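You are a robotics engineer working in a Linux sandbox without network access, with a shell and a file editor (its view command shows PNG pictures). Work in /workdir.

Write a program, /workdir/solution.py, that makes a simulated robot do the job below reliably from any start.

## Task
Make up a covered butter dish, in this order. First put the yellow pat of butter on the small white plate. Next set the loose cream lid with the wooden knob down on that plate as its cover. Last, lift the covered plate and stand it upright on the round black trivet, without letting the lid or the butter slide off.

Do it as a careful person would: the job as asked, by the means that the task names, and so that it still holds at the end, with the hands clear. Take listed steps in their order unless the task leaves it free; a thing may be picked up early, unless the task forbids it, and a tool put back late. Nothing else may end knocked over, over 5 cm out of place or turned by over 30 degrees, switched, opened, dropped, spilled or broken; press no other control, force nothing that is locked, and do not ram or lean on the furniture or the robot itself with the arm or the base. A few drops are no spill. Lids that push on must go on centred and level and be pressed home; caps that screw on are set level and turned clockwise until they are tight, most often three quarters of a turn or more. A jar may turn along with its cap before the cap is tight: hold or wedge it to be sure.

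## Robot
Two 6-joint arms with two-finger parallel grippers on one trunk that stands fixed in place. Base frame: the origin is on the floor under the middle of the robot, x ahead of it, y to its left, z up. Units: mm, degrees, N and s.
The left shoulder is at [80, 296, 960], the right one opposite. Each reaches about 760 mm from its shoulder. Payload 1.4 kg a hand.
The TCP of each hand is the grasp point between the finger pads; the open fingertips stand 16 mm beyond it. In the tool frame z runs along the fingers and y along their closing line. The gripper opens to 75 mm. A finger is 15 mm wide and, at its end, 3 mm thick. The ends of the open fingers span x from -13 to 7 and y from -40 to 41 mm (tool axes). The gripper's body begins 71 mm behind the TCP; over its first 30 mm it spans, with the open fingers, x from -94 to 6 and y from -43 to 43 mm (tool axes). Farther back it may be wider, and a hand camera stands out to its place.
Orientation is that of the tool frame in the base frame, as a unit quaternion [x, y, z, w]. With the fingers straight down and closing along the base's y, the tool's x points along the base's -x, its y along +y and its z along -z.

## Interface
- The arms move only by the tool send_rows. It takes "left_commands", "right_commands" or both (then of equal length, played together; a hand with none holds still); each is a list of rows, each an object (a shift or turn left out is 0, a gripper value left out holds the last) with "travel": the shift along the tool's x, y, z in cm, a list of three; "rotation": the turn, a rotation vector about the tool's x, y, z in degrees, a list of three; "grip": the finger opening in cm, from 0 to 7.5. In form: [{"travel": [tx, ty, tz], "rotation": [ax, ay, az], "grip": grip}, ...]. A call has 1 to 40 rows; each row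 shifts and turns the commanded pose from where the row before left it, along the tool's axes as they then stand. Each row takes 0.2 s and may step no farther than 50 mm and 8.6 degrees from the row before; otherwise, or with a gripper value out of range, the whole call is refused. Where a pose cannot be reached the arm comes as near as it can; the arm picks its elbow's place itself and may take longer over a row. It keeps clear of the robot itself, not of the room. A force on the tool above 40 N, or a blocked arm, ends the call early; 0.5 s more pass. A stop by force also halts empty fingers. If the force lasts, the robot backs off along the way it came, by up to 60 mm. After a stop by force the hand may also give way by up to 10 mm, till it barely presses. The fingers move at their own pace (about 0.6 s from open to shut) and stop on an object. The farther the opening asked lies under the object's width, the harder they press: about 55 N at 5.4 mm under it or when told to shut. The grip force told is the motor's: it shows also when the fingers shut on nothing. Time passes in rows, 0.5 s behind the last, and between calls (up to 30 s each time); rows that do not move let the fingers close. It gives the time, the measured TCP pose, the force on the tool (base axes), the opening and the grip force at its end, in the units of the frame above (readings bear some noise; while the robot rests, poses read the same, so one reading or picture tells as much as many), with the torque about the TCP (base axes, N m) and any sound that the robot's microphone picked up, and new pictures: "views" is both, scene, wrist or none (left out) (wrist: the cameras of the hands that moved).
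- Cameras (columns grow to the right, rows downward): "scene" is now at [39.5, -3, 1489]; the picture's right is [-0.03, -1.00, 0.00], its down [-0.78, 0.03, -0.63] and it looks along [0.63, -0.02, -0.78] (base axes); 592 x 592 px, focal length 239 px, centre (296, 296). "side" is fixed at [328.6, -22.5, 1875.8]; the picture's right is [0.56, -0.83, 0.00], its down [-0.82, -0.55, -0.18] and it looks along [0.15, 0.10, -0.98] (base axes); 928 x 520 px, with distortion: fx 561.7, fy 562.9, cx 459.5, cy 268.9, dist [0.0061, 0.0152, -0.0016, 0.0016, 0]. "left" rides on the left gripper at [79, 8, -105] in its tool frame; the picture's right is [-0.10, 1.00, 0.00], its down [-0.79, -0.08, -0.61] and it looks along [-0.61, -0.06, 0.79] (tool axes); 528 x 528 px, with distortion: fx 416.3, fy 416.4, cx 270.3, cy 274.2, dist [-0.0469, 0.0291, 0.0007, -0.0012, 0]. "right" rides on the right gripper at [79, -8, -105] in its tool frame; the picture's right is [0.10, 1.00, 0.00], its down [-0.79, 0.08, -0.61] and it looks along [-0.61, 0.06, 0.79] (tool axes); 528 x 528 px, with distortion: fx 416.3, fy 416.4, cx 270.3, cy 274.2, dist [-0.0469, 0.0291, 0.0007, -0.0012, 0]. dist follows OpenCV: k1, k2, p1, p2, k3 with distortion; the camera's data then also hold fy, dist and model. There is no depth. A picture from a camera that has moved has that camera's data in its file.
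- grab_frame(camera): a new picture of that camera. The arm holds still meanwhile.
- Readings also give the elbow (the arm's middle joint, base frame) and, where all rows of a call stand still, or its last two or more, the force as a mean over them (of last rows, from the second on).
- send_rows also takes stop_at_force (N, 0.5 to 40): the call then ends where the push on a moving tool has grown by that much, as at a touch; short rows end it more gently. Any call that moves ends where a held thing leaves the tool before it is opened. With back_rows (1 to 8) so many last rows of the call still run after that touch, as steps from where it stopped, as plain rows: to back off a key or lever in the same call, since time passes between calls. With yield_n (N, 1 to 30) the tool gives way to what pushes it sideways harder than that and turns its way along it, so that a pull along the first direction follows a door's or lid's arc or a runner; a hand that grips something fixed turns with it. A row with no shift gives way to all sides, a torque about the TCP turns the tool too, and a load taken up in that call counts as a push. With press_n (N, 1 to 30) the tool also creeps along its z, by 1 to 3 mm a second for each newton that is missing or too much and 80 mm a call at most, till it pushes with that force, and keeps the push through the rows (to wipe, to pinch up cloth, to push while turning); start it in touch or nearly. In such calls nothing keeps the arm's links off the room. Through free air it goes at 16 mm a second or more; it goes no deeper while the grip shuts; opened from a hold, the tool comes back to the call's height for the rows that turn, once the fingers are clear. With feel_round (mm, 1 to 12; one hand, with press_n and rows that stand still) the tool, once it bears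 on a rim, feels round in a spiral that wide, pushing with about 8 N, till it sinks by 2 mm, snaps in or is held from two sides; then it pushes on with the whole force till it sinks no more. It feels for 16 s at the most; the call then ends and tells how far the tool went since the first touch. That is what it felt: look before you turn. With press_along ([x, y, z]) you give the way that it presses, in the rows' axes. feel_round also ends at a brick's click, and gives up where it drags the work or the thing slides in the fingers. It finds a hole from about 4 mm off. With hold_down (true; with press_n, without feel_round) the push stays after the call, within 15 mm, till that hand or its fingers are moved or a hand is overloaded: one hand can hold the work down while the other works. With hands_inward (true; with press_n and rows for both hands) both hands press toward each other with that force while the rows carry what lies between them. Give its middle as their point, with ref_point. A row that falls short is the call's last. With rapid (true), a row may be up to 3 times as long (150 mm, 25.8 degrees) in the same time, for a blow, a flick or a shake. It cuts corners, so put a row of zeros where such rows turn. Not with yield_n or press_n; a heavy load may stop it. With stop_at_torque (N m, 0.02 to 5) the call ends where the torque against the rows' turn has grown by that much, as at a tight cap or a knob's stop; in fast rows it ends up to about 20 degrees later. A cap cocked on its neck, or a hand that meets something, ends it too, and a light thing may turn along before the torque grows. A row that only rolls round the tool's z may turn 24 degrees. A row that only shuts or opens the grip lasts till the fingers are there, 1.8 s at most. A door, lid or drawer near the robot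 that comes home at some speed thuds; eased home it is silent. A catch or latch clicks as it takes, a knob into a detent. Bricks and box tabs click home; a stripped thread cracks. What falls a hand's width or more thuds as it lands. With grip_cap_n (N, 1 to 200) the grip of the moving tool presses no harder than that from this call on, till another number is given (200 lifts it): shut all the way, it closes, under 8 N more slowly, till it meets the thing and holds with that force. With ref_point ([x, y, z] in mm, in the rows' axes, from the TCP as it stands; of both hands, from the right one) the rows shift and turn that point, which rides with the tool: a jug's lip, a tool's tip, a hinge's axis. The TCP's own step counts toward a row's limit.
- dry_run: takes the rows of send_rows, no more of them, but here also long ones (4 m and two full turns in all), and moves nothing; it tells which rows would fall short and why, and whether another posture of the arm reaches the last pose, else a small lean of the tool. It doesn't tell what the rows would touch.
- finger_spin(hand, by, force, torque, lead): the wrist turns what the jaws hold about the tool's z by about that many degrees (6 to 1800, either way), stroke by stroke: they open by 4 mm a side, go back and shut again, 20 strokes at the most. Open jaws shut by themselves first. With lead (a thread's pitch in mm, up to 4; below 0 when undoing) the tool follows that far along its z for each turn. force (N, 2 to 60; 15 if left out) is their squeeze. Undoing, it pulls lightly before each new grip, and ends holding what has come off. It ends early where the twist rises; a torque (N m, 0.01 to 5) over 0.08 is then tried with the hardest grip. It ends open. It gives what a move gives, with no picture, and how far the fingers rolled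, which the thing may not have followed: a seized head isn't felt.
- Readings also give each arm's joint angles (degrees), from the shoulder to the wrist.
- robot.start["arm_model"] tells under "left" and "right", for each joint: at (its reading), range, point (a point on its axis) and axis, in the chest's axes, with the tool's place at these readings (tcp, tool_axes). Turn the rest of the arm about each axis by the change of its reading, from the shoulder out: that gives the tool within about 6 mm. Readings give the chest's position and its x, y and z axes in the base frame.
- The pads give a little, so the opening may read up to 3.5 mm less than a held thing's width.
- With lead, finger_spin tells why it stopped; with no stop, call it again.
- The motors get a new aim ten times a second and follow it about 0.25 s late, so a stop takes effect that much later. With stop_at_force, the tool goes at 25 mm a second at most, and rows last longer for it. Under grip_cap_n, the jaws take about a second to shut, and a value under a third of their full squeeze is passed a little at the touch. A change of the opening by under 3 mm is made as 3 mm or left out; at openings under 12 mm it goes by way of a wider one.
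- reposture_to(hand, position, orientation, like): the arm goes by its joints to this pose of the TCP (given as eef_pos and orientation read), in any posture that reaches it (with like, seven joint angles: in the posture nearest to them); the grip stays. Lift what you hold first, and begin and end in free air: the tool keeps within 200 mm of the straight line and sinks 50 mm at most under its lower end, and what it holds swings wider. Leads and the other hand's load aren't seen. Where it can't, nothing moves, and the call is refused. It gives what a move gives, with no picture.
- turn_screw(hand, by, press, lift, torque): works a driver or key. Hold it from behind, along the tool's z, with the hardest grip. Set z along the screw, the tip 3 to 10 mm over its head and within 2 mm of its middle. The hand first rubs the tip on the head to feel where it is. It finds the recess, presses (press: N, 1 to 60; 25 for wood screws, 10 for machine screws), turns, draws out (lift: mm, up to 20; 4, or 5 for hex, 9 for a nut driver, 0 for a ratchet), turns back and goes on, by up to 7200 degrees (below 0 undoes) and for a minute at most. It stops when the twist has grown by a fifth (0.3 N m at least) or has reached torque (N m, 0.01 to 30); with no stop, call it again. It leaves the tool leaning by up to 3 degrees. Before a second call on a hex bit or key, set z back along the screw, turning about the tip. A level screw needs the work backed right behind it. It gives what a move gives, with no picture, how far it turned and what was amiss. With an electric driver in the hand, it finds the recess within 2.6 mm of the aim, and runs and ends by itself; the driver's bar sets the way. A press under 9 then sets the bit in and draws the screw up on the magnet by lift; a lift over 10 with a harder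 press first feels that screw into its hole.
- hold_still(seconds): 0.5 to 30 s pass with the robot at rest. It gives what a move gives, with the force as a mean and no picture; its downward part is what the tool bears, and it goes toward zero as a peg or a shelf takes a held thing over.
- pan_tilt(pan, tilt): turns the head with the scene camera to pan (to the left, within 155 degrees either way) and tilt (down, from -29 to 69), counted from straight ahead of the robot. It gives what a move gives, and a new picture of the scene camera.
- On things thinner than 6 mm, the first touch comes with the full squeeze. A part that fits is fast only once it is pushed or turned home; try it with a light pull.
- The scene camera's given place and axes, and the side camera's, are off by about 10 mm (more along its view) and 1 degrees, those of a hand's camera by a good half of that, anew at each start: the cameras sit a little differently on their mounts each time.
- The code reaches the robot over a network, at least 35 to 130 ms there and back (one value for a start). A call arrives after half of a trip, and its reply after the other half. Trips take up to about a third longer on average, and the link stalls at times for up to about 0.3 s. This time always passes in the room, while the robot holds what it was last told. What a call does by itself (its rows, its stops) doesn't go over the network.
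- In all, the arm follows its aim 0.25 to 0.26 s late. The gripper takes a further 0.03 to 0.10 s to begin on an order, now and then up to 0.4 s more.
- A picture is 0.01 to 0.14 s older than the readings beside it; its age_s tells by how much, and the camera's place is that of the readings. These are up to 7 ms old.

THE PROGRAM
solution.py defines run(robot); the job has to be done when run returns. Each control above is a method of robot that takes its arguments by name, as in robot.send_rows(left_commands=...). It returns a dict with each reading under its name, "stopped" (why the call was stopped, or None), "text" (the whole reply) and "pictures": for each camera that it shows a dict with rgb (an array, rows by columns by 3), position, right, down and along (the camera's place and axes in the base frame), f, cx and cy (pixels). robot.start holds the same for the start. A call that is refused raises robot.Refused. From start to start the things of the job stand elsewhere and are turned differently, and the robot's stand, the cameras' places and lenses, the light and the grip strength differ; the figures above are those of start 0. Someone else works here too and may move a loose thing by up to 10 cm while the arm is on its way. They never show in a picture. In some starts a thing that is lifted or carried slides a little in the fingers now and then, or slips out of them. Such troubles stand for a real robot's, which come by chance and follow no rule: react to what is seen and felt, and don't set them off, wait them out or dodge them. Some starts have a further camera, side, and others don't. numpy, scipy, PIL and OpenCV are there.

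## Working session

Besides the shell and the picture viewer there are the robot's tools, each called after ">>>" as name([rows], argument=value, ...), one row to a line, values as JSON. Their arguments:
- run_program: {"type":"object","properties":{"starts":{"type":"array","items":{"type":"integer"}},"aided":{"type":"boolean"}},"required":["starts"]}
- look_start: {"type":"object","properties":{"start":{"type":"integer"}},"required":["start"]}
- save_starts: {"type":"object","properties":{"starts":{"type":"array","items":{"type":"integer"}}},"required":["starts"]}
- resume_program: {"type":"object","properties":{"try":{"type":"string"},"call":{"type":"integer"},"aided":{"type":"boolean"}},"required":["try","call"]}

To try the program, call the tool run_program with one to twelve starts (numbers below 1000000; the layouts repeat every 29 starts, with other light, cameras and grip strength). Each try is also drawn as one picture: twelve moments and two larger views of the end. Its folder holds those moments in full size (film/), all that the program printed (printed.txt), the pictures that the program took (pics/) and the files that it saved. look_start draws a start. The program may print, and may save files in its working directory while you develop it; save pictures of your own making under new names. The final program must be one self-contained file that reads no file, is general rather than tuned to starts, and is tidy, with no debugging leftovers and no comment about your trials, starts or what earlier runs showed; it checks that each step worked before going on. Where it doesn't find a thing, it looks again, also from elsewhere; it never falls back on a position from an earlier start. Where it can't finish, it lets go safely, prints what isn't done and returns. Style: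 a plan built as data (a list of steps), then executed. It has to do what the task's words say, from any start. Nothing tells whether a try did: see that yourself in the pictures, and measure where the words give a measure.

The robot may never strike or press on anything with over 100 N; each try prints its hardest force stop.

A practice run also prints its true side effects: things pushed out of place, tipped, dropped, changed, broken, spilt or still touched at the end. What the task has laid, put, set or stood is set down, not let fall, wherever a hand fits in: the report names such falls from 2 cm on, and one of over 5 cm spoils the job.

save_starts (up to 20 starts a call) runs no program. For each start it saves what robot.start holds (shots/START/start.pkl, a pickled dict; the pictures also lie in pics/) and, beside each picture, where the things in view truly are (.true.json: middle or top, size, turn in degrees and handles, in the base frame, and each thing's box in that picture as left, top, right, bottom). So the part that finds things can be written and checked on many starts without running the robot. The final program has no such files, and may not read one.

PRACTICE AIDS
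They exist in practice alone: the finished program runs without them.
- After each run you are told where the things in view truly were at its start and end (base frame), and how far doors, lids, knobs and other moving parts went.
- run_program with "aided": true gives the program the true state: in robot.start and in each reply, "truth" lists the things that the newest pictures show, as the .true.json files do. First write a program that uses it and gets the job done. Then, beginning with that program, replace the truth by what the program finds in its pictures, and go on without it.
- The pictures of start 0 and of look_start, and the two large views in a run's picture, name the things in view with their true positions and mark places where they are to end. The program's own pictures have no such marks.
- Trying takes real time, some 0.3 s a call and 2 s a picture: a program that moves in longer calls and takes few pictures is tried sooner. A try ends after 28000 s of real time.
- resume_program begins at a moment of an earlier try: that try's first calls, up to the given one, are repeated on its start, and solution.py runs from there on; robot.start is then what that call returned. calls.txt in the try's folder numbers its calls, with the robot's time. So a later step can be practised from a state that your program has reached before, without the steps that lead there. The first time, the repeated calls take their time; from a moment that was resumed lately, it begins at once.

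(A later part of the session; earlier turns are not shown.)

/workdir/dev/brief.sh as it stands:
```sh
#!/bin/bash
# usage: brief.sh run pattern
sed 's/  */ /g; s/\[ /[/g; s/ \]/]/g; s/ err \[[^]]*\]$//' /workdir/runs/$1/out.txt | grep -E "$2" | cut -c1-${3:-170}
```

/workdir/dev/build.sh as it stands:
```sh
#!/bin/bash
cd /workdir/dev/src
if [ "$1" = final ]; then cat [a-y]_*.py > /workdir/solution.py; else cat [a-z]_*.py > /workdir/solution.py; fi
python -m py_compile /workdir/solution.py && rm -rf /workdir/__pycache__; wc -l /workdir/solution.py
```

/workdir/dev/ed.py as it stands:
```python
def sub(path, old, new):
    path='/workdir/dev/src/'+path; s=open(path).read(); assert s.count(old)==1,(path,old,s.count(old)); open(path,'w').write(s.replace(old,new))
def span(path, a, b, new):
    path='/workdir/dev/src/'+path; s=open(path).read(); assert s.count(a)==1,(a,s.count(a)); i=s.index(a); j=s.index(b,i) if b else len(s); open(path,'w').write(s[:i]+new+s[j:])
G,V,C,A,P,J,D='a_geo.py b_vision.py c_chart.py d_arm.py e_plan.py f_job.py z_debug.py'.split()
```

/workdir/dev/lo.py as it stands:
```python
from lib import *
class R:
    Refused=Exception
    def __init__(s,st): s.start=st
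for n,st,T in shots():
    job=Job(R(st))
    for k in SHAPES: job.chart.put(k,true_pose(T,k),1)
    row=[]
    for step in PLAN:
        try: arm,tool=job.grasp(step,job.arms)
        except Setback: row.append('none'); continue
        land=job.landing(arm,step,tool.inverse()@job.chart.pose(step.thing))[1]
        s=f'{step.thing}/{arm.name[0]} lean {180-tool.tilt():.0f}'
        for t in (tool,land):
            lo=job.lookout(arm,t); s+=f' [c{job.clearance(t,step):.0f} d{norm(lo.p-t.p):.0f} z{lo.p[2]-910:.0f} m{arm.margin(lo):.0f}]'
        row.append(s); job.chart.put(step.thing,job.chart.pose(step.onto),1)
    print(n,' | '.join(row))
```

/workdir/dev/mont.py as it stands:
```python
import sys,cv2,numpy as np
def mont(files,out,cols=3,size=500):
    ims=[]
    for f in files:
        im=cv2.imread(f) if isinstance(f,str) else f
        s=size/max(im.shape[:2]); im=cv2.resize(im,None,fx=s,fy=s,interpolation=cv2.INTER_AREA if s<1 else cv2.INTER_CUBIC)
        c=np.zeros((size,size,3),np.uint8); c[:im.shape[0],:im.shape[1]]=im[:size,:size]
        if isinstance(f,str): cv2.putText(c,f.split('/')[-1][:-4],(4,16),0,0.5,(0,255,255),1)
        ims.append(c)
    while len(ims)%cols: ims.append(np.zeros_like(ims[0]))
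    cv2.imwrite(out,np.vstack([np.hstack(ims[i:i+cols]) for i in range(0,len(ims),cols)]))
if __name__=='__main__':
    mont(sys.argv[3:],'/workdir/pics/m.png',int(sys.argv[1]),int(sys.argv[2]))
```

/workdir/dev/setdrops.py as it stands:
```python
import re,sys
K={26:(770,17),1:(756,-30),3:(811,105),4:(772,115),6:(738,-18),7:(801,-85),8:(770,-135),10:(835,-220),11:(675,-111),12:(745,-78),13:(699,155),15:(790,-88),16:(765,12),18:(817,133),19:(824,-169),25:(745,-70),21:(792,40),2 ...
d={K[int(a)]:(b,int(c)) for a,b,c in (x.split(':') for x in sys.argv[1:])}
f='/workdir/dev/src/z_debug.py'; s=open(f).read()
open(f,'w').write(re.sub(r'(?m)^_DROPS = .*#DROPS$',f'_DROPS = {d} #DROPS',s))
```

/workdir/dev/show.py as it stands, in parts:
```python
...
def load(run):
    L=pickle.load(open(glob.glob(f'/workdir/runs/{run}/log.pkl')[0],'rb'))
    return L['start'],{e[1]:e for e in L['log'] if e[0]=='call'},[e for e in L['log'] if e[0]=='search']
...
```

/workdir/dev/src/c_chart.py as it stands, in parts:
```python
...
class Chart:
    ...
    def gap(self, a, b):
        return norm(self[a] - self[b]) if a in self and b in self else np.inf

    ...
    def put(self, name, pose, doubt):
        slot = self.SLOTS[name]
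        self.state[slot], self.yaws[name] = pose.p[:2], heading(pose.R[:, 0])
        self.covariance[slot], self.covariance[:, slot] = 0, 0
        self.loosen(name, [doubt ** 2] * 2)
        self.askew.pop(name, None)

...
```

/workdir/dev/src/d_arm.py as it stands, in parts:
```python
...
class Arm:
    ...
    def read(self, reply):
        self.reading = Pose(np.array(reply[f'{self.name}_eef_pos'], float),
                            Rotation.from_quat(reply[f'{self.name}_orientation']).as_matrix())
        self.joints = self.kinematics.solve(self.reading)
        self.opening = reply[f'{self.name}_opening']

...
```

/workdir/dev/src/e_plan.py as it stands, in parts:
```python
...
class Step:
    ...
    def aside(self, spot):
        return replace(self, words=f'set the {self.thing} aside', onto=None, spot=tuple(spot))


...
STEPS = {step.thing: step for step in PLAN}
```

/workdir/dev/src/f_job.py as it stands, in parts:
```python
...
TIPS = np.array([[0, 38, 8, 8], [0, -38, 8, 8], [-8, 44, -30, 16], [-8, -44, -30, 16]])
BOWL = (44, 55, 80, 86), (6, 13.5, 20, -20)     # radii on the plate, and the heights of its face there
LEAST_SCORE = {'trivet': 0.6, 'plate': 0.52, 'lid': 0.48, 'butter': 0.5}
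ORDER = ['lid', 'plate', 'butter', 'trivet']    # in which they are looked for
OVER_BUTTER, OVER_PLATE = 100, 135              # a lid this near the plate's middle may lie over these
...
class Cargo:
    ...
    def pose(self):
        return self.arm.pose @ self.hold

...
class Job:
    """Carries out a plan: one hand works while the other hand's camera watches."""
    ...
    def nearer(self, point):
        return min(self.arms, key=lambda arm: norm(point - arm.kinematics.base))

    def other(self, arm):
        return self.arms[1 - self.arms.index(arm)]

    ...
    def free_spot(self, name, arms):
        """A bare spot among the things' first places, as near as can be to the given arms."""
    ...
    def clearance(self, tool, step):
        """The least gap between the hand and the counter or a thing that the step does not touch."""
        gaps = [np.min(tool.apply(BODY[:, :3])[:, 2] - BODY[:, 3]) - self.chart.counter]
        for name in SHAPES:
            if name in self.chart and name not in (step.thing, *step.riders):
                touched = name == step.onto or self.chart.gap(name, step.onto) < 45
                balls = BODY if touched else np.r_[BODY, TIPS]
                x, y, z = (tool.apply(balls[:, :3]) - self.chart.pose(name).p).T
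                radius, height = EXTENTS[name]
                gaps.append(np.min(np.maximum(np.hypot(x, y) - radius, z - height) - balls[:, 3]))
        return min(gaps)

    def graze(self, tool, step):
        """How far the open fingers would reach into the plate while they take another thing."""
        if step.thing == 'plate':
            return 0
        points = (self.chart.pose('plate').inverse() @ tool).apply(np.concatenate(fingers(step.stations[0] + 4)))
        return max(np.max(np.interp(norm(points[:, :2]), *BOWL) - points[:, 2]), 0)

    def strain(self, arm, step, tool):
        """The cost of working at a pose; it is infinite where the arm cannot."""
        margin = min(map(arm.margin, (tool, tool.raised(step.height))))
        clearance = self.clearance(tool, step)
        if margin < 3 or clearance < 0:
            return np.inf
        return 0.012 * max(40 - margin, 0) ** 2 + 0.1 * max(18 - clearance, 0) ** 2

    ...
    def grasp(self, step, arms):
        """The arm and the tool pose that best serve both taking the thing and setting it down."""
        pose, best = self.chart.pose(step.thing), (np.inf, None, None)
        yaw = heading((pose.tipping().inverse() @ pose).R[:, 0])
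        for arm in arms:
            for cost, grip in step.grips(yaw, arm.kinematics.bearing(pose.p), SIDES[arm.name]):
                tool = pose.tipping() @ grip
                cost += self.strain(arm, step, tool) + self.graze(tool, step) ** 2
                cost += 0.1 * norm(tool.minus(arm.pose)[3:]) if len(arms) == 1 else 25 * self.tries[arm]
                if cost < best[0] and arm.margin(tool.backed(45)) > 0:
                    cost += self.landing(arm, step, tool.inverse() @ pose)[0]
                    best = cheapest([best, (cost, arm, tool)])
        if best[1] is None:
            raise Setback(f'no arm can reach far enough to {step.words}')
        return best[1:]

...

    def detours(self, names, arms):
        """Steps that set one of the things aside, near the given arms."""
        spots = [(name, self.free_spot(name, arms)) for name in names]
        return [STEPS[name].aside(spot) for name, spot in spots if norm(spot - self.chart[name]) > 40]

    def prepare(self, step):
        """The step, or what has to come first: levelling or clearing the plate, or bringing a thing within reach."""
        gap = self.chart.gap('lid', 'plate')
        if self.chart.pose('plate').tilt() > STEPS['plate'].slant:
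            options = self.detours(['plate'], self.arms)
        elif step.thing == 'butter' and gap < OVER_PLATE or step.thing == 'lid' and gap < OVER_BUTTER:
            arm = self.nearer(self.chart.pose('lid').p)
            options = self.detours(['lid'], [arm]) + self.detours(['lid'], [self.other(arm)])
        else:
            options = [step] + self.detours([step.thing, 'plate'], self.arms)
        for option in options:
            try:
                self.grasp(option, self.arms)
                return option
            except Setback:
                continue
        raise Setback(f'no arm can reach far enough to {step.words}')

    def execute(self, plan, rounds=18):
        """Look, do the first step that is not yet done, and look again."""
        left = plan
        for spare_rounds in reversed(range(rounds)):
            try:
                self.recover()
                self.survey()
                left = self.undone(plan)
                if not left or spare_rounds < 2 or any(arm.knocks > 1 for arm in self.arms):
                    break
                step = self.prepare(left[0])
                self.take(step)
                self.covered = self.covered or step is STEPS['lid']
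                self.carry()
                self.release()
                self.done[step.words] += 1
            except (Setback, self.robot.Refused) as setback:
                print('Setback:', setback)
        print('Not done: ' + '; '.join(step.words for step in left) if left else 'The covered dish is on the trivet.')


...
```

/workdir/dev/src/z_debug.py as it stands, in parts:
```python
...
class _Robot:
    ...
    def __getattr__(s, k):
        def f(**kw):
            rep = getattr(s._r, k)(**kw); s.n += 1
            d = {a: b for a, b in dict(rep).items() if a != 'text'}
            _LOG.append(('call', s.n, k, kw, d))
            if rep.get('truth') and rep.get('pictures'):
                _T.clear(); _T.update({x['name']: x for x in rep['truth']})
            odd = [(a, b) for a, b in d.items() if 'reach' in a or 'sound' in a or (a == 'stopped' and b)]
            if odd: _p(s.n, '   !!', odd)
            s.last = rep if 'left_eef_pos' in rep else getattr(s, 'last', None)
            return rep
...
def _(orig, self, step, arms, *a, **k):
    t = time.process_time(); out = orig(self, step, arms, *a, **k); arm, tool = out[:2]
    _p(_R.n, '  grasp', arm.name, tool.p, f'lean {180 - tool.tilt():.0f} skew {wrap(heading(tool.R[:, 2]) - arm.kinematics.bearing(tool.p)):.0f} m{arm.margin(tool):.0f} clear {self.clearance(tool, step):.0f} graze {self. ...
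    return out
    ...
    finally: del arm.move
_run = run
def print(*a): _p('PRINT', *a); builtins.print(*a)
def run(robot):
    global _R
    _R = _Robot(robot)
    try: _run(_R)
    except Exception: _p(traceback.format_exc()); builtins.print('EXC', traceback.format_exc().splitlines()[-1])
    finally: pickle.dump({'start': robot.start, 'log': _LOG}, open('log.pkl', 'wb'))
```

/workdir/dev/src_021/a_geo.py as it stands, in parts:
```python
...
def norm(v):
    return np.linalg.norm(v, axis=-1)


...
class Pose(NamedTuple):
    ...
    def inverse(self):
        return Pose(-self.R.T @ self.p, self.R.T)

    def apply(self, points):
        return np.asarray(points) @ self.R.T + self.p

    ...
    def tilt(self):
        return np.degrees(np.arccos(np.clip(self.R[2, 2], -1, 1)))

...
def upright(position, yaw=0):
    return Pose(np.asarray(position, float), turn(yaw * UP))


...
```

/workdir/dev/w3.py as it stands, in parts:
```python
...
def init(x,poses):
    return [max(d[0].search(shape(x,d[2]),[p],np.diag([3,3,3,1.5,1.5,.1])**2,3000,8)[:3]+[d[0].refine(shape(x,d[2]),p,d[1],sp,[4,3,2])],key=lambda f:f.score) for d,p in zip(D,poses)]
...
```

```bash
cd /workdir/dev; ./brief.sh 024_start12 '== take|PRINT|grip \(0' 110 | head -24;  N=$(./brief.sh 024_start12 'grip \(0, 200' | tail -1 | cut -d' ' -f1); ./brief.sh 024_start12 'note lid|grasp| hold|move r|fit plate' 150 | awk -v n=$N '$1>=n-6 && $1<n+38' | sed 's/up \[[^]]*\]//' | head -52
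```

```text
5 == take ['put the butter on the plate']
23 grip (0, 3.5) 42.8 3.9 t 41.9
PRINT Setback: HARNESS let go
39 == take ['put the butter on the plate']
PRINT Setback: the butter is not where it was
53 == take ['put the butter on the plate']
PRINT Setback: cannot bring the fingers round the butter
142 == take ['put the butter on the plate']
PRINT Setback: the butter is not where it was
153 == take ['put the butter on the plate']
PRINT Setback: the butter is not where it was
169 == take ['put the butter on the plate']
PRINT Setback: the butter is not where it was
184 == take ['put the butter on the plate']
PRINT Setback: the butter is not where it was
195 == take ['put the butter on the plate']
220 grip (0, 3.5) 46.7 2.8 t 381.1
240 == take ['cover the plate with the lid']
258 grip (0, 35) 20.1 34.6 t 437.6
281 == take ['stand the covered plate on the trivet']
303 grip (0, 200) 1.9 59.4 t 504.4
PRINT Setback: no arm can reach far enough to cover the plate with the lid
PRINT Setback: no arm can reach far enough to cover the plate with the lid
PRINT Setback: no arm can reach far enough to cover the plate with the lid
297 move r [399 -40 939] by [5 -1 -4] err [-0.7 -0.3 -2.5] 0.5 F [-2.4 0. 1.7] w 29.1 m91
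298 move r [404 -36 936] by [7 0 -1] err [0.3 0.5 -0.4] 0.2 F [-2.3 0.5 0.5] w 29.1 m90
299 note lid 0.76 [476.5 17. 922.1] inn [-0.2 1.2 0.4] 0.4 -true [4.5 -2. -2.9]
299 fit plate 1 0.81 [476. 17. 907.9] tilt 0.3 -true [5. -1. -2.1]
301 move r [411 -30 930] by [8 0 -6] err [-0.7 1.3 -1.1] 0.4 F [-3.5 -0.2 0.6] w 16.0 m90
302 note lid 0.74 [475.9 16.9 922.] inn [-1.2 -0. 0.9] 0.0 -true [3.9 -2.1 -3.]
302 fit plate 1 0.84 [476.1 17.1 907.7] tilt 0.4 -true [5.1 -0.9 -2.3]
304 move r [409 -30 961] by [0 0 34] err [2. -0.6 -2.9] 0.7 F [0.7 -0.6 -8.7] w 1.9 m89
305 fit plate 1 0.61 [474.3 15.3 933.2] tilt 3.4 -true [1.3 -4.7 -3.8]
306 hold [-2.6 22.1 78.]  at [474.3 15.3 933.2] tilt 3.4 (3) -true [1.3 -4.7 -2.8] True
307 move r [462 -32 965] by [40 -30 7] err [0.6 1.3 2.4] 0.7 F [-7.8 1.4 -3.5] w 1.3 m87
308 fit plate 1 0.35 [527.4 21.2 946.7] tilt 2.9 -true [0.4 0.2 2.7]
309 hold [-2.6 22.1 78.]  at [527.3 10.3 944.2] tilt 2.6 (3) -true [0.3 -10.7 1.2] True
310 move r [513 -39 963] by [40 -33 -4] err [-1.4 -0.4 -0.8] 0.7 F [-5.2 0.6 -2.6] w 1.3 m86
311 fit plate 1 0.44 COLOUR [-32 11 3 4] [7 9 1 8] [13 0 -1 15] [579.4 3.5 945.7] tilt 1.3 -true [-0.6 -2.5 7.7]
312 hold [4.9 29.1 76.8]  at [579.4 3.5 945.7] tilt 1.3 (3) -true [-0.6 -2.5 7.7] False
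313 move r [551 -52 957] by [30 -28 -6] err [-0.6 2.1 1.] 0.2 F [-5.1 0.8 -3.8] w 1.3 m82
314 fit plate 1 0.49 COLOUR [-18 12 3 6] [5 10 1 15] [14 0 -1 19] [622.4 -8.9 940.] tilt 1.1 -true [1.4 -0.9 7.]
315 fit plate 1 0.36 COLOUR [-5 7 2 2] [4 1 0 7] [4 2 1 2] [613.7 -16.5 943.6] tilt 3.2 -true [-7.3 -8.5 10.6]
315 hold [4.8 28.9 76.9]  at [619.6 -10.1 940.6] tilt 1.4 (3) -true [-1.4 -2.1 7.6] False
316 move r [590 -66 957] by [30 -30 -1] err [1.3 -1.2 0.9] 0.4 F [-9.2 1.1 -4.3] w 1.3 m74
317 fit plate 1 0.44 COLOUR [3 9 3 11] [5 10 2 13] [12 0 0 24] [664.9 -30.1 940.6] tilt 0.8 -true [-0.1 -2.1 7.6]
318 fit plate 1 0.45 COLOUR [-22 8 3 2] [16 5 2 4] [-8 -1 -1 2] [660.9 -31.6 934.9] tilt 2.6 -true [-4.1 -3.6 1.9]
318 hold [4.8 29.1 76.8]  at [662.4 -31.1 936.] tilt 1.3 (3) -true [-2.6 -3.1 3.] False
319 move r [630 -85 956] by [30 -31 3] err [0.7 -2.7 -0.4] 0.2 F [-10.2 1. -3.2] w 1.3 m64
320 fit plate 1 0.43 COLOUR [8 8 3 17] [1 11 2 4] [9 0 0 14] [706.3 -55.5 939.1] tilt 0.3 -true [-2.7 -2.5 3.1]
321 fit plate 1 0.44 COLOUR [-33 7 3 3] [20 4 2 4] [3 0 0 1] [705.4 -52.3 938.3] tilt 0.6 -true [-3.6 0.7 2.3]
321 hold [4.9 29.1 77.]  at [705.5 -55.7 939.1] tilt 0.5 (2) -true [-3.5 -2.7 3.1] True
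322 move r [669 -108 955] by [29 -30 0] err [0.7 -1.1 -1.4] 0.3 F [-12.1 1.9 -3.1] w 1.3 m54
323 fit plate 1 0.43 COLOUR [5 8 3 14] [4 12 2 3] [9 1 1 2] [745.1 -80.4 937.7] tilt 0.3 -true [-2.9 -2.4 2.7]
324 fit plate 1 0.49 COLOUR [-9 7 3 3] [38 4 1 5] [1 0 0 1] [742.1 -81.5 937.9] tilt 1.7 -true [-5.9 -3.5 2.9]
324 hold [5.2 29.1 77.2]  at [745.6 -81.4 937.3] tilt 0.4 (2) -true [-2.4 -3.4 2.3] True
325 fit plate 1 0.43 COLOUR [19 8 3 17] [2 11 2 3] [7 0 0 10] [746.5 -81. 936.9] tilt 0.5 -true [-1.5 -3. 1.9]
326 fit plate 1 0.49 COLOUR [-22 7 3 3] [41 4 2 6] [1 0 0 1] [742.4 -82.4 937.5] tilt 1.8 -true [-5.6 -4.4 2.5]
326 hold [5.4 29.1 77.3]  at [745.8 -81.9 937.1] tilt 0.4 (2) -true [-2.2 -3.9 2.1] True
327 move r [669 -107 948] by [0 3 -5] err [1.8 -1.1 1.6] 0.3 F [-1.9 1.4 -2.2] w 1.3 m54
328 move r [669 -107 948] by [-2 1 -2] err [1.7 0.7 -0.5] 0.4 F [10.4 -1.1 -3.4] w 1.3 m54
329 move r [669 -107 941] by [-4 -1 -10] err [2. -1.1 4.8] 1.3 F [-0.3 0.5 0.9] w 1.1 m55
331 move r [643 -117 964] by [-30 -1 18] err [-0.9 0.8 -2.4] 0.8 F [5.1 0.4 -0.4] w 16.1 m64
332 move r [581 -137 1017] by [-64 -1 56] err [-0.5 -0.2 1.4] 0.2 F [4.8 -0.1 -1.5] w 16.1 m77
333 note lid 0.42 [754.2 -77.7 939.9] inn [8.5 1. 4.2] 0.2 -true [-27.8 -13.7 -5.1]
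333 fit plate 1 0.68 [741.2 -83.9 920.5] tilt 1.0 -true [-7.8 -6.9 -7.5]
335 move r [238 -461 1030] by [-36 -470 12] err [1.3 -0.2 0.6] 0.2 F [1.5 1.2 0.7] w 16.1 m43
336 fit plate 25 0.91 [752.5 -78.9 923.7] tilt 0.5 -true [3.5 -1.9 -4.3]
336 note lid 0.55 [781.6 -65. 939.9] inn [23.7 9.3 -0.6] 0.1 -true [-0.4 -1. -5.1]
337 fit plate 25 0.90 [749. -79.3 924.3] tilt 0.3 -true [-0. -2.3 -3.7]
337 note lid 0.55 [780.9 -65. 939.9] inn [-0.9 -0. -0.4] 0.4 -true [-1.1 -1. -5.1]
338 fit plate 25 0.91 [750.2 -79.9 923.] tilt 0.4 -true [1.2 -2.9 -5.]
338 note lid 0.57 [780.8 -65.1 939.9] inn [-0.2 -0.1 0.1] 0.4 -true [-1.2 -1.1 -5.1]
339 fit plate 25 0.91 [749.6 -79.8 923.5] tilt 0.3 -true [0.6 -2.8 -4.5]
339 note lid 0.54 [780.7 -65.1 939.9] inn [-0.2 -0.1 -0.2] 0.3 -true [-1.3 -1.1 -5.1]
340 fit plate 25 0.91 [749.9 -79.8 923.6] tilt 0.3 -true [0.9 -2.8 -4.4]
```

```bash
cd /workdir/dev; ./brief.sh 024_start12 'butter|grasp|PRINT' 125 | awk '($1>=36 && $1<=82) || ($1>=142 && $1<=166)' | uniq | head -50; python show.py 3 380 024_start12 305r 308r 333r $(./brief.sh 024_start12 'fit butter' | awk '$1>44 {print $1}' | uniq | sed -n '1p;2p;6p' | tr '\n' ' ')
```

```text
36 fit butter 6 0.63 [500. -67.1 908.3] tilt 0.4 -true [0. -8.1 -1.7]
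36 fit butter 6 0.69 [503.1 -66.1 906.] tilt 5.2 -true [3.1 -7.1 -4.]
36 note butter 0.63 [501.3 -66.9 908.8] inn [-3.9 -0.4 -1.2] 0.4 -true [1.3 -7.9 -1.2]
39 fit butter 150 0.57 [508.2 -64.5 906.7] tilt 0.0 -true [8.2 -5.5 -3.3]
39 note butter 0.57 [505.7 -64.5 906.5] inn [5.9 0.6 -1.1] 0.2 -true [5.7 -5.5 -3.5]
39 grasp left [502.8 -60.1 925.2] lean 40 skew -17 m35 clear 14 graze 0 cpu 0.1
39 == take ['put the butter on the plate']
39 grasp left [502.8 -60.1 925.2] lean 40 skew -17 m35 clear 14 graze 0 cpu 0.1
47 fit butter 6 0.44 COLOUR [3 11 4 10] [506.4 -63.8 906.9] tilt 0.1 -true [6.4 -4.8 -3.1]
47 fit butter 6 0.45 COLOUR [-8 11 4 10] [505.6 -62.1 907.8] tilt 1.4 -true [5.6 -3.1 -2.2]
47 note butter 0.44 [507.3 -64.6 907.2] inn [-1.2 1. -0.4] 0.1 -true [7.3 -5.6 -2.8]
47 grasp left [504.6 -60.1 925.9] lean 40 skew -20 m33 clear 14 graze 0 cpu 0.1
49 fit butter 6 0.31 COLOUR [-48 7 3 7] [503.4 -63.4 908.8] tilt 0.2 -true [3.4 -4.4 -1.2]
49 fit butter 6 0.32 COLOUR [-48 7 3 7] [503.2 -62.7 908.9] tilt 0.5 -true [3.2 -3.7 -1.1]
49 fit butter 54 0.29 COLOUR [12 4 1 8] [520.4 -87. 910.9] tilt 0.4 -true [20.4 -28. 0.9]
53 fit butter 150 0.56 [509.5 -64.4 906.3] tilt 0.0 -true [9.5 -5.4 -3.7]
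53 note butter 0.56 [508.3 -64.4 907.] inn [2.5 0.5 -1.] 0.1 -true [8.3 -5.4 -3.]
53 grasp right [503. -64.8 925.8] lean 40 skew -24 m61 clear 14 graze 0 cpu 0.1
53 == take ['put the butter on the plate']
53 grasp right [503. -64.8 925.8] lean 40 skew -24 m61 clear 14 graze 0 cpu 0.1
61 fit butter 6 0.57 [508.2 -66. 905.8] tilt 0.3 -true [8.2 -7. -4.2]
61 note butter 0.57 [508.6 -64.3 907.3] inn [-1.1 -2.6 -1.4] 0.3 -true [8.6 -5.3 -2.7]
61 grasp right [503.8 -64.4 926.4] lean 35 skew -28 m52 clear 26 graze 0 cpu 0.1
64 fit butter 6 0.52 [508.3 -63.5 907.4] tilt 0.2 -true [8.3 -4.5 -2.6]
64 fit butter 6 0.50 [507.7 -63.6 907.8] tilt 1.0 -true [7.7 -4.6 -2.2]
64 note butter 0.52 [508.6 -63.9 907.2] inn [-0.3 0.9 0.1] 0.2 -true [8.6 -4.9 -2.8]
68 fit butter 6 0.51 [508. -63.9 907.9] tilt 0.0 -true [8. -4.9 -2.1]
68 fit butter 6 0.50 [505.8 -64.3 909.3] tilt 1.5 -true [5.8 -5.3 -0.7]
68 note butter 0.51 [508.5 -63.9 907.2] inn [-0.6 -0. 0.7] 0.0 -true [8.5 -4.9 -2.8]
75 fit butter 6 0.25 COLOUR [-9 6 2 3] [511.5 -69.2 911.9] tilt 0.1 -true [1.5 -6.2 1.9]
75 fit butter 54 0.51 [543.6 -88.7 903.6] tilt 0.1 -true [33.6 -25.7 -6.4]
75 note butter 0.51 [539.4 -88.3 907.] inn [35.1 -24.8 -3.7] 0.1 -true [29.4 -25.3 -3.]
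76 grasp right [535.6 -90.4 926.6] lean 30 skew 6 m40 clear 58 graze 0 cpu 0.1
78 fit butter 6 0.14 COLOUR [-4 2 1 2] [536. -88.5 906.4] tilt 0.0 -true [26. -25.5 -3.6]
78 fit butter 54 0.79 [517.8 -67.9 908.3] tilt 1.0 -true [7.8 -4.9 -1.7]
78 note butter 0.79 [517.4 -67.8 907.] inn [-21.6 20.4 1.3] 1.0 -true [7.4 -4.8 -3.]
78 grasp right [512.2 -70. 926.3] lean 45 skew -4 m70 clear 22 graze 0 cpu 0.1
81 fit butter 6 0.76 [517.1 -65.7 906.5] tilt 0.4 -true [7.1 -2.7 -3.5]
81 note butter 0.76 [517.1 -66.4 907.] inn [-0.4 2.1 -0.5] 0.4 -true [7.1 -3.4 -3.]
142 fit butter 150 0.56 [524.2 -75.2 903.8] tilt 0.1 -true [7.2 -4.2 -6.2]
142 note butter 0.56 [521.1 -74.7 906.9] inn [4.2 -1.6 -3.1] 0.1 -true [4.1 -3.7 -3.1]
142 grasp left [517.4 -71. 925.6] lean 40 skew -6 m28 clear 14 graze 0 cpu 0.1
142 == take ['put the butter on the plate']
142 grasp left [517.4 -71. 925.6] lean 40 skew -6 m28 clear 14 graze 0 cpu 0.1
150 fit butter 6 0.45 COLOUR [-3 16 5 9] [520.7 -75.3 907.9] tilt 0.1 -true [3.7 -4.3 -2.1]
150 fit butter 6 0.55 [526.1 -83. 909.3] tilt 26.9 -true [9.1 -12. -0.7]
150 fit butter 54 0.45 COLOUR [-1 16 5 9] [521.2 -75.9 907.5] tilt 0.3 -true [4.2 -4.9 -2.5]
150 fit butter 6 0.55 [526.2 -83.1 909.3] tilt 26.9 -true [9.2 -12.1 -0.7]
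153 fit butter 150 0.57 [521.6 -74. 906.5] tilt 0.1 -true [4.6 -3. -3.5]
153 note butter 0.57 [520.9 -73.7 907.7] inn [0.1 -0.1 -1.4] 0.2 -true [3.9 -2.7 -2.3]
```

View /workdir/pics/m.png

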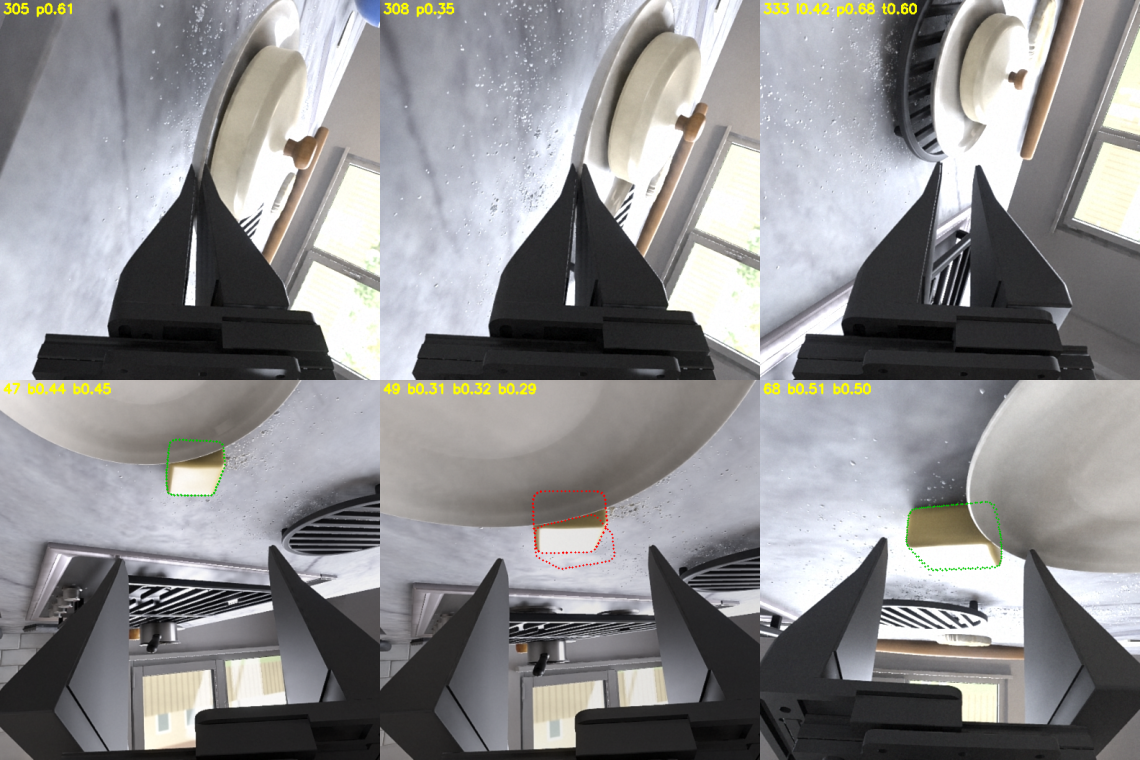

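```bash
cd /workdir/dev; cat > p10.py <<'E'
from ed import *
span(J,'    def graze(self, tool, step):','    def strain(','''    def graze(self, tool, step):
        """The cost of the plate's rim being in the way of the fingertips, or of the camera's sight of them."""
        if step.thing == 'plate':
            return 0
        tips = [7, 0, 16] + np.outer((-1, 1, 0), [0, step.stations[0] / 2 + 3, 0])
        lines = np.linspace(tips, tips + [[0, 0, -50], [0, 0, -50], [72, 0, -121]], 25)
        points = (self.chart.pose('plate').inverse() @ tool).apply(lines)
        depth = np.max(np.interp(norm(points[..., :2]), *BOWL) - points[..., 2])
        return np.inf if depth > 8 else max(depth, 0) ** 2

''')
sub(J,"self.graze(tool, step) ** 2","self.graze(tool, step)")
sub(J,"BOWL = (44, 55, 80, 86), (6, 13.5, 20, -20)     # radii on the plate, and the heights of its face there\n",
 "# Radii on the plate, and the heights of its face there.\nBOWL = (44, 55, 78, 84, 88), (6, 13.5, 20, 20, -20)\n")
span(J,"        gap = self.chart.gap('lid', 'plate')\n","            try:\n                self.grasp(option",'''        gap = self.chart.gap('lid', 'plate')
        if self.chart.pose('plate').tilt() > STEPS['plate'].slant:
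            options = []
        elif step.thing == 'butter' and gap < OVER_PLATE or step.thing == 'lid' and gap < OVER_BUTTER:
            arm = self.nearer(self.chart.pose('lid').p)
            options = self.detours('lid', [arm]) + self.detours('lid', [self.other(arm)])
        else:
            options = [step] + self.detours(step.thing, self.arms)
        for option in options + self.detours('plate', self.arms):
''')
span(J,"    def detours(self, names, arms):","    def prepare(",'''    def detours(self, name, arms):
        """A step that sets a thing aside near the given arms, unless it is there already."""
        spot = self.free_spot(name, arms)
        return [STEPS[name].aside(spot)] if norm(spot - self.chart[name]) > 40 else []

''')
sub(J,"rounds=18","rounds=22")
sub(D,'''    _R = _Robot(robot)
''','''    _R = _Robot(robot)
    if robot.start['time_s'] > 10:
        _R.start = pickle.loads(_RESUME[0]); init = Job.__init__
        def again(self, r):
            init(self, r); rep = r.hold_still(seconds=0.5); self.covered = True
            for arm in self.arms: arm.read(rep)
            for k, (home, now) in _RESUME[1].items(): self.homes[k] = np.array(home, float); self.chart.put(k, upright([*now, 910]), 20)
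        Job.__init__ = again
''')
sub(D,"_run = run\n","_RESUME = None #RESUME\n_run = run\n")
E
python p10.py; cat > setresume.py <<'E'
import re,sys,pickle
v='None'
if len(sys.argv)>1:
    st=dict(pickle.load(open(f'/workdir/shots/{sys.argv[1]}/start.pkl','rb'))); st.pop('text',None)
    st['pictures']={k:{a:b for a,b in p.items() if a!='rgb'} for k,p in st['pictures'].items()}
    v=repr((pickle.dumps(st),eval(sys.argv[2])))
f='/workdir/dev/src/z_debug.py'; s=open(f).read()
open(f,'w').write(re.sub(r'(?m)^_RESUME = .*#RESUME$',lambda m:f'_RESUME = {v} #RESUME',s))
E
python lo.py > lo1.txt; diff lo0.txt lo1.txt && echo same-grips; python setdrops.py; python setresume.py 12 "dict(trivet=((745,-78),(745,-78)),plate=((428,16),(749,-77)),lid=((530,220),(755,-77)),butter=((573,-176),(749,-77)))"; ./build.sh; sed -n '333,338p' /workdir/runs/024_start12/calls.txt
```

```text
same-grips
1455 /workdir/solution.py
333 536.5 s grab_frame
334 542.1 s send_rows
335 547.5 s send_rows
336 548.6 s pan_tilt
337 551.0 s pan_tilt
338 553.3 s pan_tilt
```

>>> resume_program(try="024_start12", call=335, aided=true)

```text
start 12: the program ran to its end; ended at 598 s after 22 calls; force stops 0; side effects: none; picture: runs/025_start12/film.png
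truly, at the start (base frame, mm): butter pat middle [573.0, -176.0, 921.0]; butter plate top [428.0, 16.0, 916.0], turned -24.0 degrees; lid middle [530.0, 220.0, 932.0], turned -90.0 degrees; side plate middle [428.0, 16.0, 920.0], turned -24.0 degrees; trivet top [745.0, -78.0, 928.0], turned 19.0 degrees; oven mode dial middle [324.0, -462.0, 817.0], turned to 0.0 degrees (shut 0.0, open 270.0); baking unit top drawer middle [581.0, 140.0, 744.0], slid to 0.0 (shut 0.0, open 420.0); front left hob knob middle [488.0, -528.0, 924.0], turned to 0.0 degrees (shut 0.0, open 180.0); cherry pie middle [575.0, 470.0, 939.0], turned -90.0 degrees; back left hob knob middle [488.0, -618.0, 924.0], turned to 0.0 degrees (shut 0.0, open 180.0)
truly, at the end (base frame, mm): butter pat middle [776.0, -63.0, 946.0]; butter plate top [749.0, -77.0, 934.0], turned -94.0 degrees; lid middle [782.0, -64.0, 967.0], turned -131.0 degrees; side plate middle [749.0, -77.0, 938.0], turned -94.0 degrees; trivet top [745.0, -78.0, 928.0], turned 19.0 degrees; oven mode dial middle [324.0, -462.0, 817.0], turned to 0.0 degrees (shut 0.0, open 270.0); front left hob knob middle [488.0, -528.0, 924.0], turned to 0.0 degrees (shut 0.0, open 180.0); back left hob knob middle [488.0, -618.0, 924.0], turned to 0.0 degrees (shut 0.0, open 180.0); cherry pie middle [575.0, 470.0, 939.0], turned -90.0 degrees; white pie dish middle [575.0, 470.0, 932.0], turned -90.0 degrees; back right hob knob middle [488.0, -708.0, 924.0], turned to 0.0 degrees (shut 0.0, open 180.0); oven temperature dial middle [324.0, -802.0, 817.0], turned to 0.0 degrees (shut 0.0, open 260.0); front right hob knob middle [488.0, -798.0, 924.0], turned to 0.0 degrees (shut 0.0, open 180.0); pastry strip middle [475.0,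 797.0, 916.0]
truly, parts that move: oven mode dial turns from 0 (shut) to 270 (open) degrees: 0 at the start, 0 to 0 on the way, 0 at the end; baking unit top drawer slides from 0 (shut) to 420 (open) mm: 0 at the start, 0 to 0 on the way, 0 at the end; front left hob knob turns from 0 (shut) to 180 (open) degrees: 0 at the start, 0 to 0 on the way, 0 at the end; back left hob knob turns from 0 (shut) to 180 (open) degrees: 0 at the start, 0 to 0 on the way, 0 at the end; back right hob knob turns from 0 (shut) to 180 (open) degrees: 0 at the start, 0 to 0 on the way, 0 at the end; front right hob knob turns from 0 (shut) to 180 (open) degrees: 0 at the start, 0 to 0 on the way, 0 at the end; oven temperature dial turns from 0 (shut) to 260 (open) degrees: 0 at the start, 0 to 0 on the way, 0 at the end
Setback: no arm can reach far enough to cover the plate with the lid
Setback: no arm can reach far enough to cover the plate with the lid
Setback: no arm can reach far enough to cover the plate with the lid
Setback: no arm can reach far enough to cover the plate with the lid
Setback: no arm can reach far enough to cover the plate with the lid
Setback: no arm can reach far enough to cover the plate with the lid
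Setback: no arm can reach far enough to cover the plate with the lid
Setback: no arm can reach far enough to cover the plate with the lid
Setback: no arm can reach far enough to cover the plate with the lid
Setback: no arm can reach far enough to cover the plate with the lid
Setback: no arm can reach far enough to cover the plate with the lid
Setback: no arm can reach far enough to cover the plate with the lid
Setback: no arm can reach far enough to cover the plate with the lid
Setback: no arm can reach far enough to cover the plate with the lid
Setback: no arm can reach far enough to cover the plate with the lid
Setback: no arm can reach far enough to cover the plate with the lid
Setback: no arm can reach far enough to cover the plate with the lid
Setback: no arm can reach far enough to cover the plate with the lid
Setback: no arm can reach far enough to cover the plate with the lid
Setback: no arm can reach far enough to cover the plate with the lid
Not done: cover the plate with the lid
```

```bash
cd /workdir/dev; cat > p11.py <<'E'
from ed import *
sub(J,"touched = name == step.onto or self.chart.gap(name, step.onto) < 45","touched = self.chart.gap(name, STEPS[step.thing].onto) < 45")
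E
python p11.py; python lo.py > lo1.txt; diff lo0.txt lo1.txt && echo same-grips; ./build.sh
```

```text
same-grips
1455 /workdir/solution.py
```

>>> resume_program(try="024_start12", call=335, aided=true)

```text
start 12: the program ran to its end; ended at 1035 s after 319 calls; force stops 0; side effects: none; picture: runs/026_start12/film.png
truly, at the start (base frame, mm): butter pat middle [573.0, -176.0, 921.0]; butter plate top [428.0, 16.0, 916.0], turned -24.0 degrees; lid middle [530.0, 220.0, 932.0], turned -90.0 degrees; side plate middle [428.0, 16.0, 920.0], turned -24.0 degrees; trivet top [745.0, -78.0, 928.0], turned 19.0 degrees; oven mode dial middle [324.0, -462.0, 817.0], turned to 0.0 degrees (shut 0.0, open 270.0); baking unit top drawer middle [581.0, 140.0, 744.0], slid to 0.0 (shut 0.0, open 420.0); front left hob knob middle [488.0, -528.0, 924.0], turned to 0.0 degrees (shut 0.0, open 180.0); cherry pie middle [575.0, 470.0, 939.0], turned -90.0 degrees; back left hob knob middle [488.0, -618.0, 924.0], turned to 0.0 degrees (shut 0.0, open 180.0)
truly, at the end (base frame, mm): butter plate top [739.0, -81.0, 934.0], turned -94.0 degrees; lid middle [735.0, -85.0, 965.0], turned -131.0 degrees; side plate middle [739.0, -81.0, 938.0], turned -94.0 degrees; trivet top [745.0, -78.0, 928.0], turned 19.0 degrees; oven mode dial middle [324.0, -462.0, 817.0], turned to 0.0 degrees (shut 0.0, open 270.0); front left hob knob middle [488.0, -528.0, 924.0], turned to 0.0 degrees (shut 0.0, open 180.0); back left hob knob middle [488.0, -618.0, 924.0], turned to 0.0 degrees (shut 0.0, open 180.0); cherry pie middle [575.0, 470.0, 939.0], turned -90.0 degrees; white pie dish middle [575.0, 470.0, 932.0], turned -90.0 degrees; back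 right hob knob middle [488.0, -708.0, 924.0], turned to 0.0 degrees (shut 0.0, open 180.0); oven temperature dial middle [324.0, -802.0, 817.0], turned to 0.0 degrees (shut 0.0, open 260.0); pastry strip middle [475.0, 797.0, 916.0]; front right hob knob middle [488.0, -798.0, 924.0], turned to 0.0 degrees (shut 0.0, open 180.0)
truly, parts that move: oven mode dial turns from 0 (shut) to 270 (open) degrees: 0 at the start, 0 to 0 on the way, 0 at the end; baking unit top drawer slides from 0 (shut) to 420 (open) mm: 0 at the start, 0 to 0 on the way, 0 at the end; front left hob knob turns from 0 (shut) to 180 (open) degrees: 0 at the start, 0 to 0 on the way, 0 at the end; back left hob knob turns from 0 (shut) to 180 (open) degrees: 0 at the start, 0 to 0 on the way, 0 at the end; back right hob knob turns from 0 (shut) to 180 (open) degrees: 0 at the start, 0 to 0 on the way, 0 at the end; front right hob knob turns from 0 (shut) to 180 (open) degrees: 0 at the start, 0 to 0 on the way, 0 at the end; oven temperature dial turns from 0 (shut) to 260 (open) degrees: 0 at the start, 0 to 0 on the way, 0 at the end
Setback: the plate has tipped in the fingers
Setback: the right arm was stopped: stopped in row 5 (right hand): the held thing left the tool; the commanded pose is now the measured one
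Setback: the left arm was stopped: stopped in row 9 (left hand): the held thing left the tool; the commanded pose is now the measured one
The covered dish is on the trivet.
```

```bash
cd /workdir/dev; ./brief.sh 026_start12 '== take|PRINT|grip \(0' 90; ./brief.sh 026_start12 'note (butter|plate)' 100 | awk '/butter/{b=$0; p=last} {last=$0} END{print p; print b}'; python - <<'E'
import pickle
L=pickle.load(open('/workdir/runs/026_start12/log.pkl','rb'))['log']
rows=[(e[1],{t['name']:(t.get('centre'),t.get('top_z')) for t in e[4]['truth'] if t['name'] in('butter pat','lid','side plate')}) for e in L if e[0]=='call' and e[4].get('truth') and e[4].get('pictures')]
for r in [r for r in rows if 'butter pat' in r[1]][-2:]: print(r)
E
python setresume.py; python setdrops.py; ./build.sh; cp -r src src_026; awk 'length>120' src/[a-y]_*.py
```

```text
2 == take ['set the plate aside']
24 grip (0, 200) 1.1 59.0 t 579.8
PRINT Setback: the plate has tipped in the fingers
40 == take ['set the plate aside']
58 grip (0, 200) 1.9 58.8 t 630.9
88 == take ['set the lid aside']
104 grip (0, 35) 20.1 33.1 t 696.4
122 == take ['put the butter on the plate']
144 grip (0, 3.5) 43.5 2.6 t 755.1
PRINT Setback: the right arm was stopped: stopped in row 5 (right hand): the held thing le
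153 == take ['put the butter on the plate']
174 grip (0, 3.5) 41.2 3.1 t 811.4
194 == take ['cover the plate with the lid']
210 grip (0, 35) 19.8 33.4 t 867.4
PRINT Setback: the left arm was stopped: stopped in row 9 (left hand): the held thing left
219 == take ['cover the plate with the lid']
239 grip (0, 35) 20.1 34.5 t 917.6
262 == take ['stand the covered plate on the trivet']
283 grip (0, 200) 1.7 59.2 t 983.1
PRINT The covered dish is on the trivet.
219 note plate 0.92 [455.2 -15.3 901.7] inn [-2.4 -0.2 1.8] 1.0 -true [2.2 1.7 -8.3]
219 note butter 0.63 [456.8 -20.3 907.8] inn [2.7 -0.4 -1.4] 0.1 -true [5.8 1.7 -9.2]
(252, {'butter pat': ([451.0, -22.0, 928.0], 940.0), 'lid': ([447.0, -22.0, 957.0], None), 'side plate': ([453.0, -17.0, 920.0], None)})
(259, {'butter pat': ([451.0, -22.0, 928.0], 940.0), 'lid': ([450.0, -23.0, 947.0], None), 'side plate': ([453.0, -17.0, 920.0], None)})
1455 /workdir/solution.py
```

```bash
cd /workdir/dev; python - <<'E'
import pickle,glob,re,numpy as np
for f in sorted(glob.glob('/workdir/runs/02[234]*/log.pkl')):
    L=pickle.load(open(f,'rb'))['log']; tops=[];lids=[]
    for e in L:
        if e[0]=='call' and e[2]=='pan_tilt' and e[4].get('truth'):
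            T={t['name']:t for t in e[4]['truth']}; p=np.array(T['side plate']['centre']); l=np.array(T['lid']['centre']); b=T.get('butter pat')
            on=np.linalg.norm((l-p)[:2])<15
            if b and np.linalg.norm((b['centre']-p)[:2])<20: tops.append(('c' if on else 'o')+str(int(b['top_z']-p[2]+10)))
            if on: lids.append(f"{int(l[2]-p[2]-12)}@{np.linalg.norm((l-p)[:2]):.0f}t{T['lid']['tilt']}")
    print(f.split('/')[3],'butter top',tops[:4],'lid base',lids[:3])
E
```

```text
022_start1 butter top [] lid base []
022_start12 butter top ['o28', 'c28', 'c28', 'c28'] lid base ['14@1t0', '14@1t0', '14@1t0']
022_start15 butter top ['o29', 'c29', 'c29'] lid base ['14@1t2', '14@4t4']
022_start31 butter top ['o28', 'c28', 'c28'] lid base ['14@2t0', '13@2t0']
022_start45 butter top ['o29', 'c29', 'c29'] lid base ['14@4t1', '14@4t2']
022_start5 butter top ['o28', 'c28', 'c28'] lid base ['14@1t1', '13@2t0']
022_start7 butter top ['o29', 'c29', 'c29', 'o35'] lid base ['14@4t3', '14@5t3', '14@4t4']
023_start1 butter top ['o29', 'c29', 'c29'] lid base ['14@4t2', '14@4t3']
023_start10 butter top ['o28', 'c28', 'c32', 'c28'] lid base ['14@2t0', '11@14t16', '14@9t0']
023_start16 butter top ['o28', 'o28', 'o28', 'c28'] lid base ['13@5t0', '13@4t0']
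023_start18 butter top [] lid base []
023_start4 butter top ['o29', 'c29', 'c29'] lid base ['14@4t2', '14@4t3']
023_start7 butter top ['o29', 'c29', 'o33', 'c29'] lid base ['14@2t2', '14@11t1', '14@9t1']
024_start12 butter top ['o30', 'c29'] lid base ['15@1t0']
024_start13 butter top ['o29', 'c29', 'c29'] lid base ['14@4t2', '14@6t2']
024_start18 butter top ['o28', 'c28', 'c28'] lid base ['14@1t1', '14@0t1']
024_start6 butter top ['o29', 'c29', 'c29'] lid base ['14@3t1', '14@7t2']
```

```bash
cd /workdir/dev; ls; cat build.sh; cat toys.txt | head -30; wc -l src/*.py
```

```text
absc.py
base.py
bg.py
bot.py
brief.sh
build.sh
creep.py
ds.py
e1.py
e2.py
e3.py
e4.py
ed.py
fi.py
final_018.py
fits.pkl
fr.npy
fr.py
jumps.py
k1.py
k1a.pkl
k1b.pkl
k1c.pkl
k2.py
k3.py
k3a.txt
k3b.txt
k4.py
kin.py
la.py
lag.py
lib.py
lo.py
lo0.txt
lo1.txt
lv.py
mont.py
mount.pkl
mv.py
near.pkl
off.py
p1.py
p10.py
p11.py
p2.py
p3.py
p4.py
p5.py
p6.py
p7.py
p8.py
p9.py
plate.pkl
r0.txt
r1.py
r1.txt
r2.py
r3.py
sd.py
setdrops.py
setresume.py
show.py
sl.py
src
src_009
src_011
src_014
src_016
src_017
src_020
src_021
src_026
t1.py
t2.py
t3.py
t4.py
t5.py
tints.pkl
toy.py
toys.txt
toys2.txt
u1.py
u2.py
u3.py
u4.py
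u5.py
v1.py
vis0.py
vis1.py
w1.py
w2.py
w3.py
w4.py
w5.py
w6.py
x1.py
x10.py
x2.py
x3.py
x3.txt
x4.py
x5.py
x6.py
x7.py
x8.py
x9.py
z1.py
#!/bin/bash
cd /workdir/dev/src
if [ "$1" = final ]; then cat [a-y]_*.py > /workdir/solution.py; else cat [a-z]_*.py > /workdir/solution.py; fi
python -m py_compile /workdir/solution.py && rm -rf /workdir/__pycache__; wc -l /workdir/solution.py
1 move_butter=(60,-60,200)
2 move_plate=(50,70,200)
3 move_lid=(-60,60,150)
4 move_trivet=(-40,80,250)
6 slip_butter=60
7 slip_lid=90
8 slip_plate=120
9 slip_plate=230
10 slip_lid=150
11 slide_butter=50 slide_lid=50 slide_plate=50
12 move_trivet=(30,-70,90)
13 move_plate=(40,-50,60)
  165 src/a_geo.py
  284 src/b_vision.py
  120 src/c_chart.py
  196 src/d_arm.py
   68 src/e_plan.py
  510 src/f_job.py
  112 src/z_debug.py
 1455 total
```

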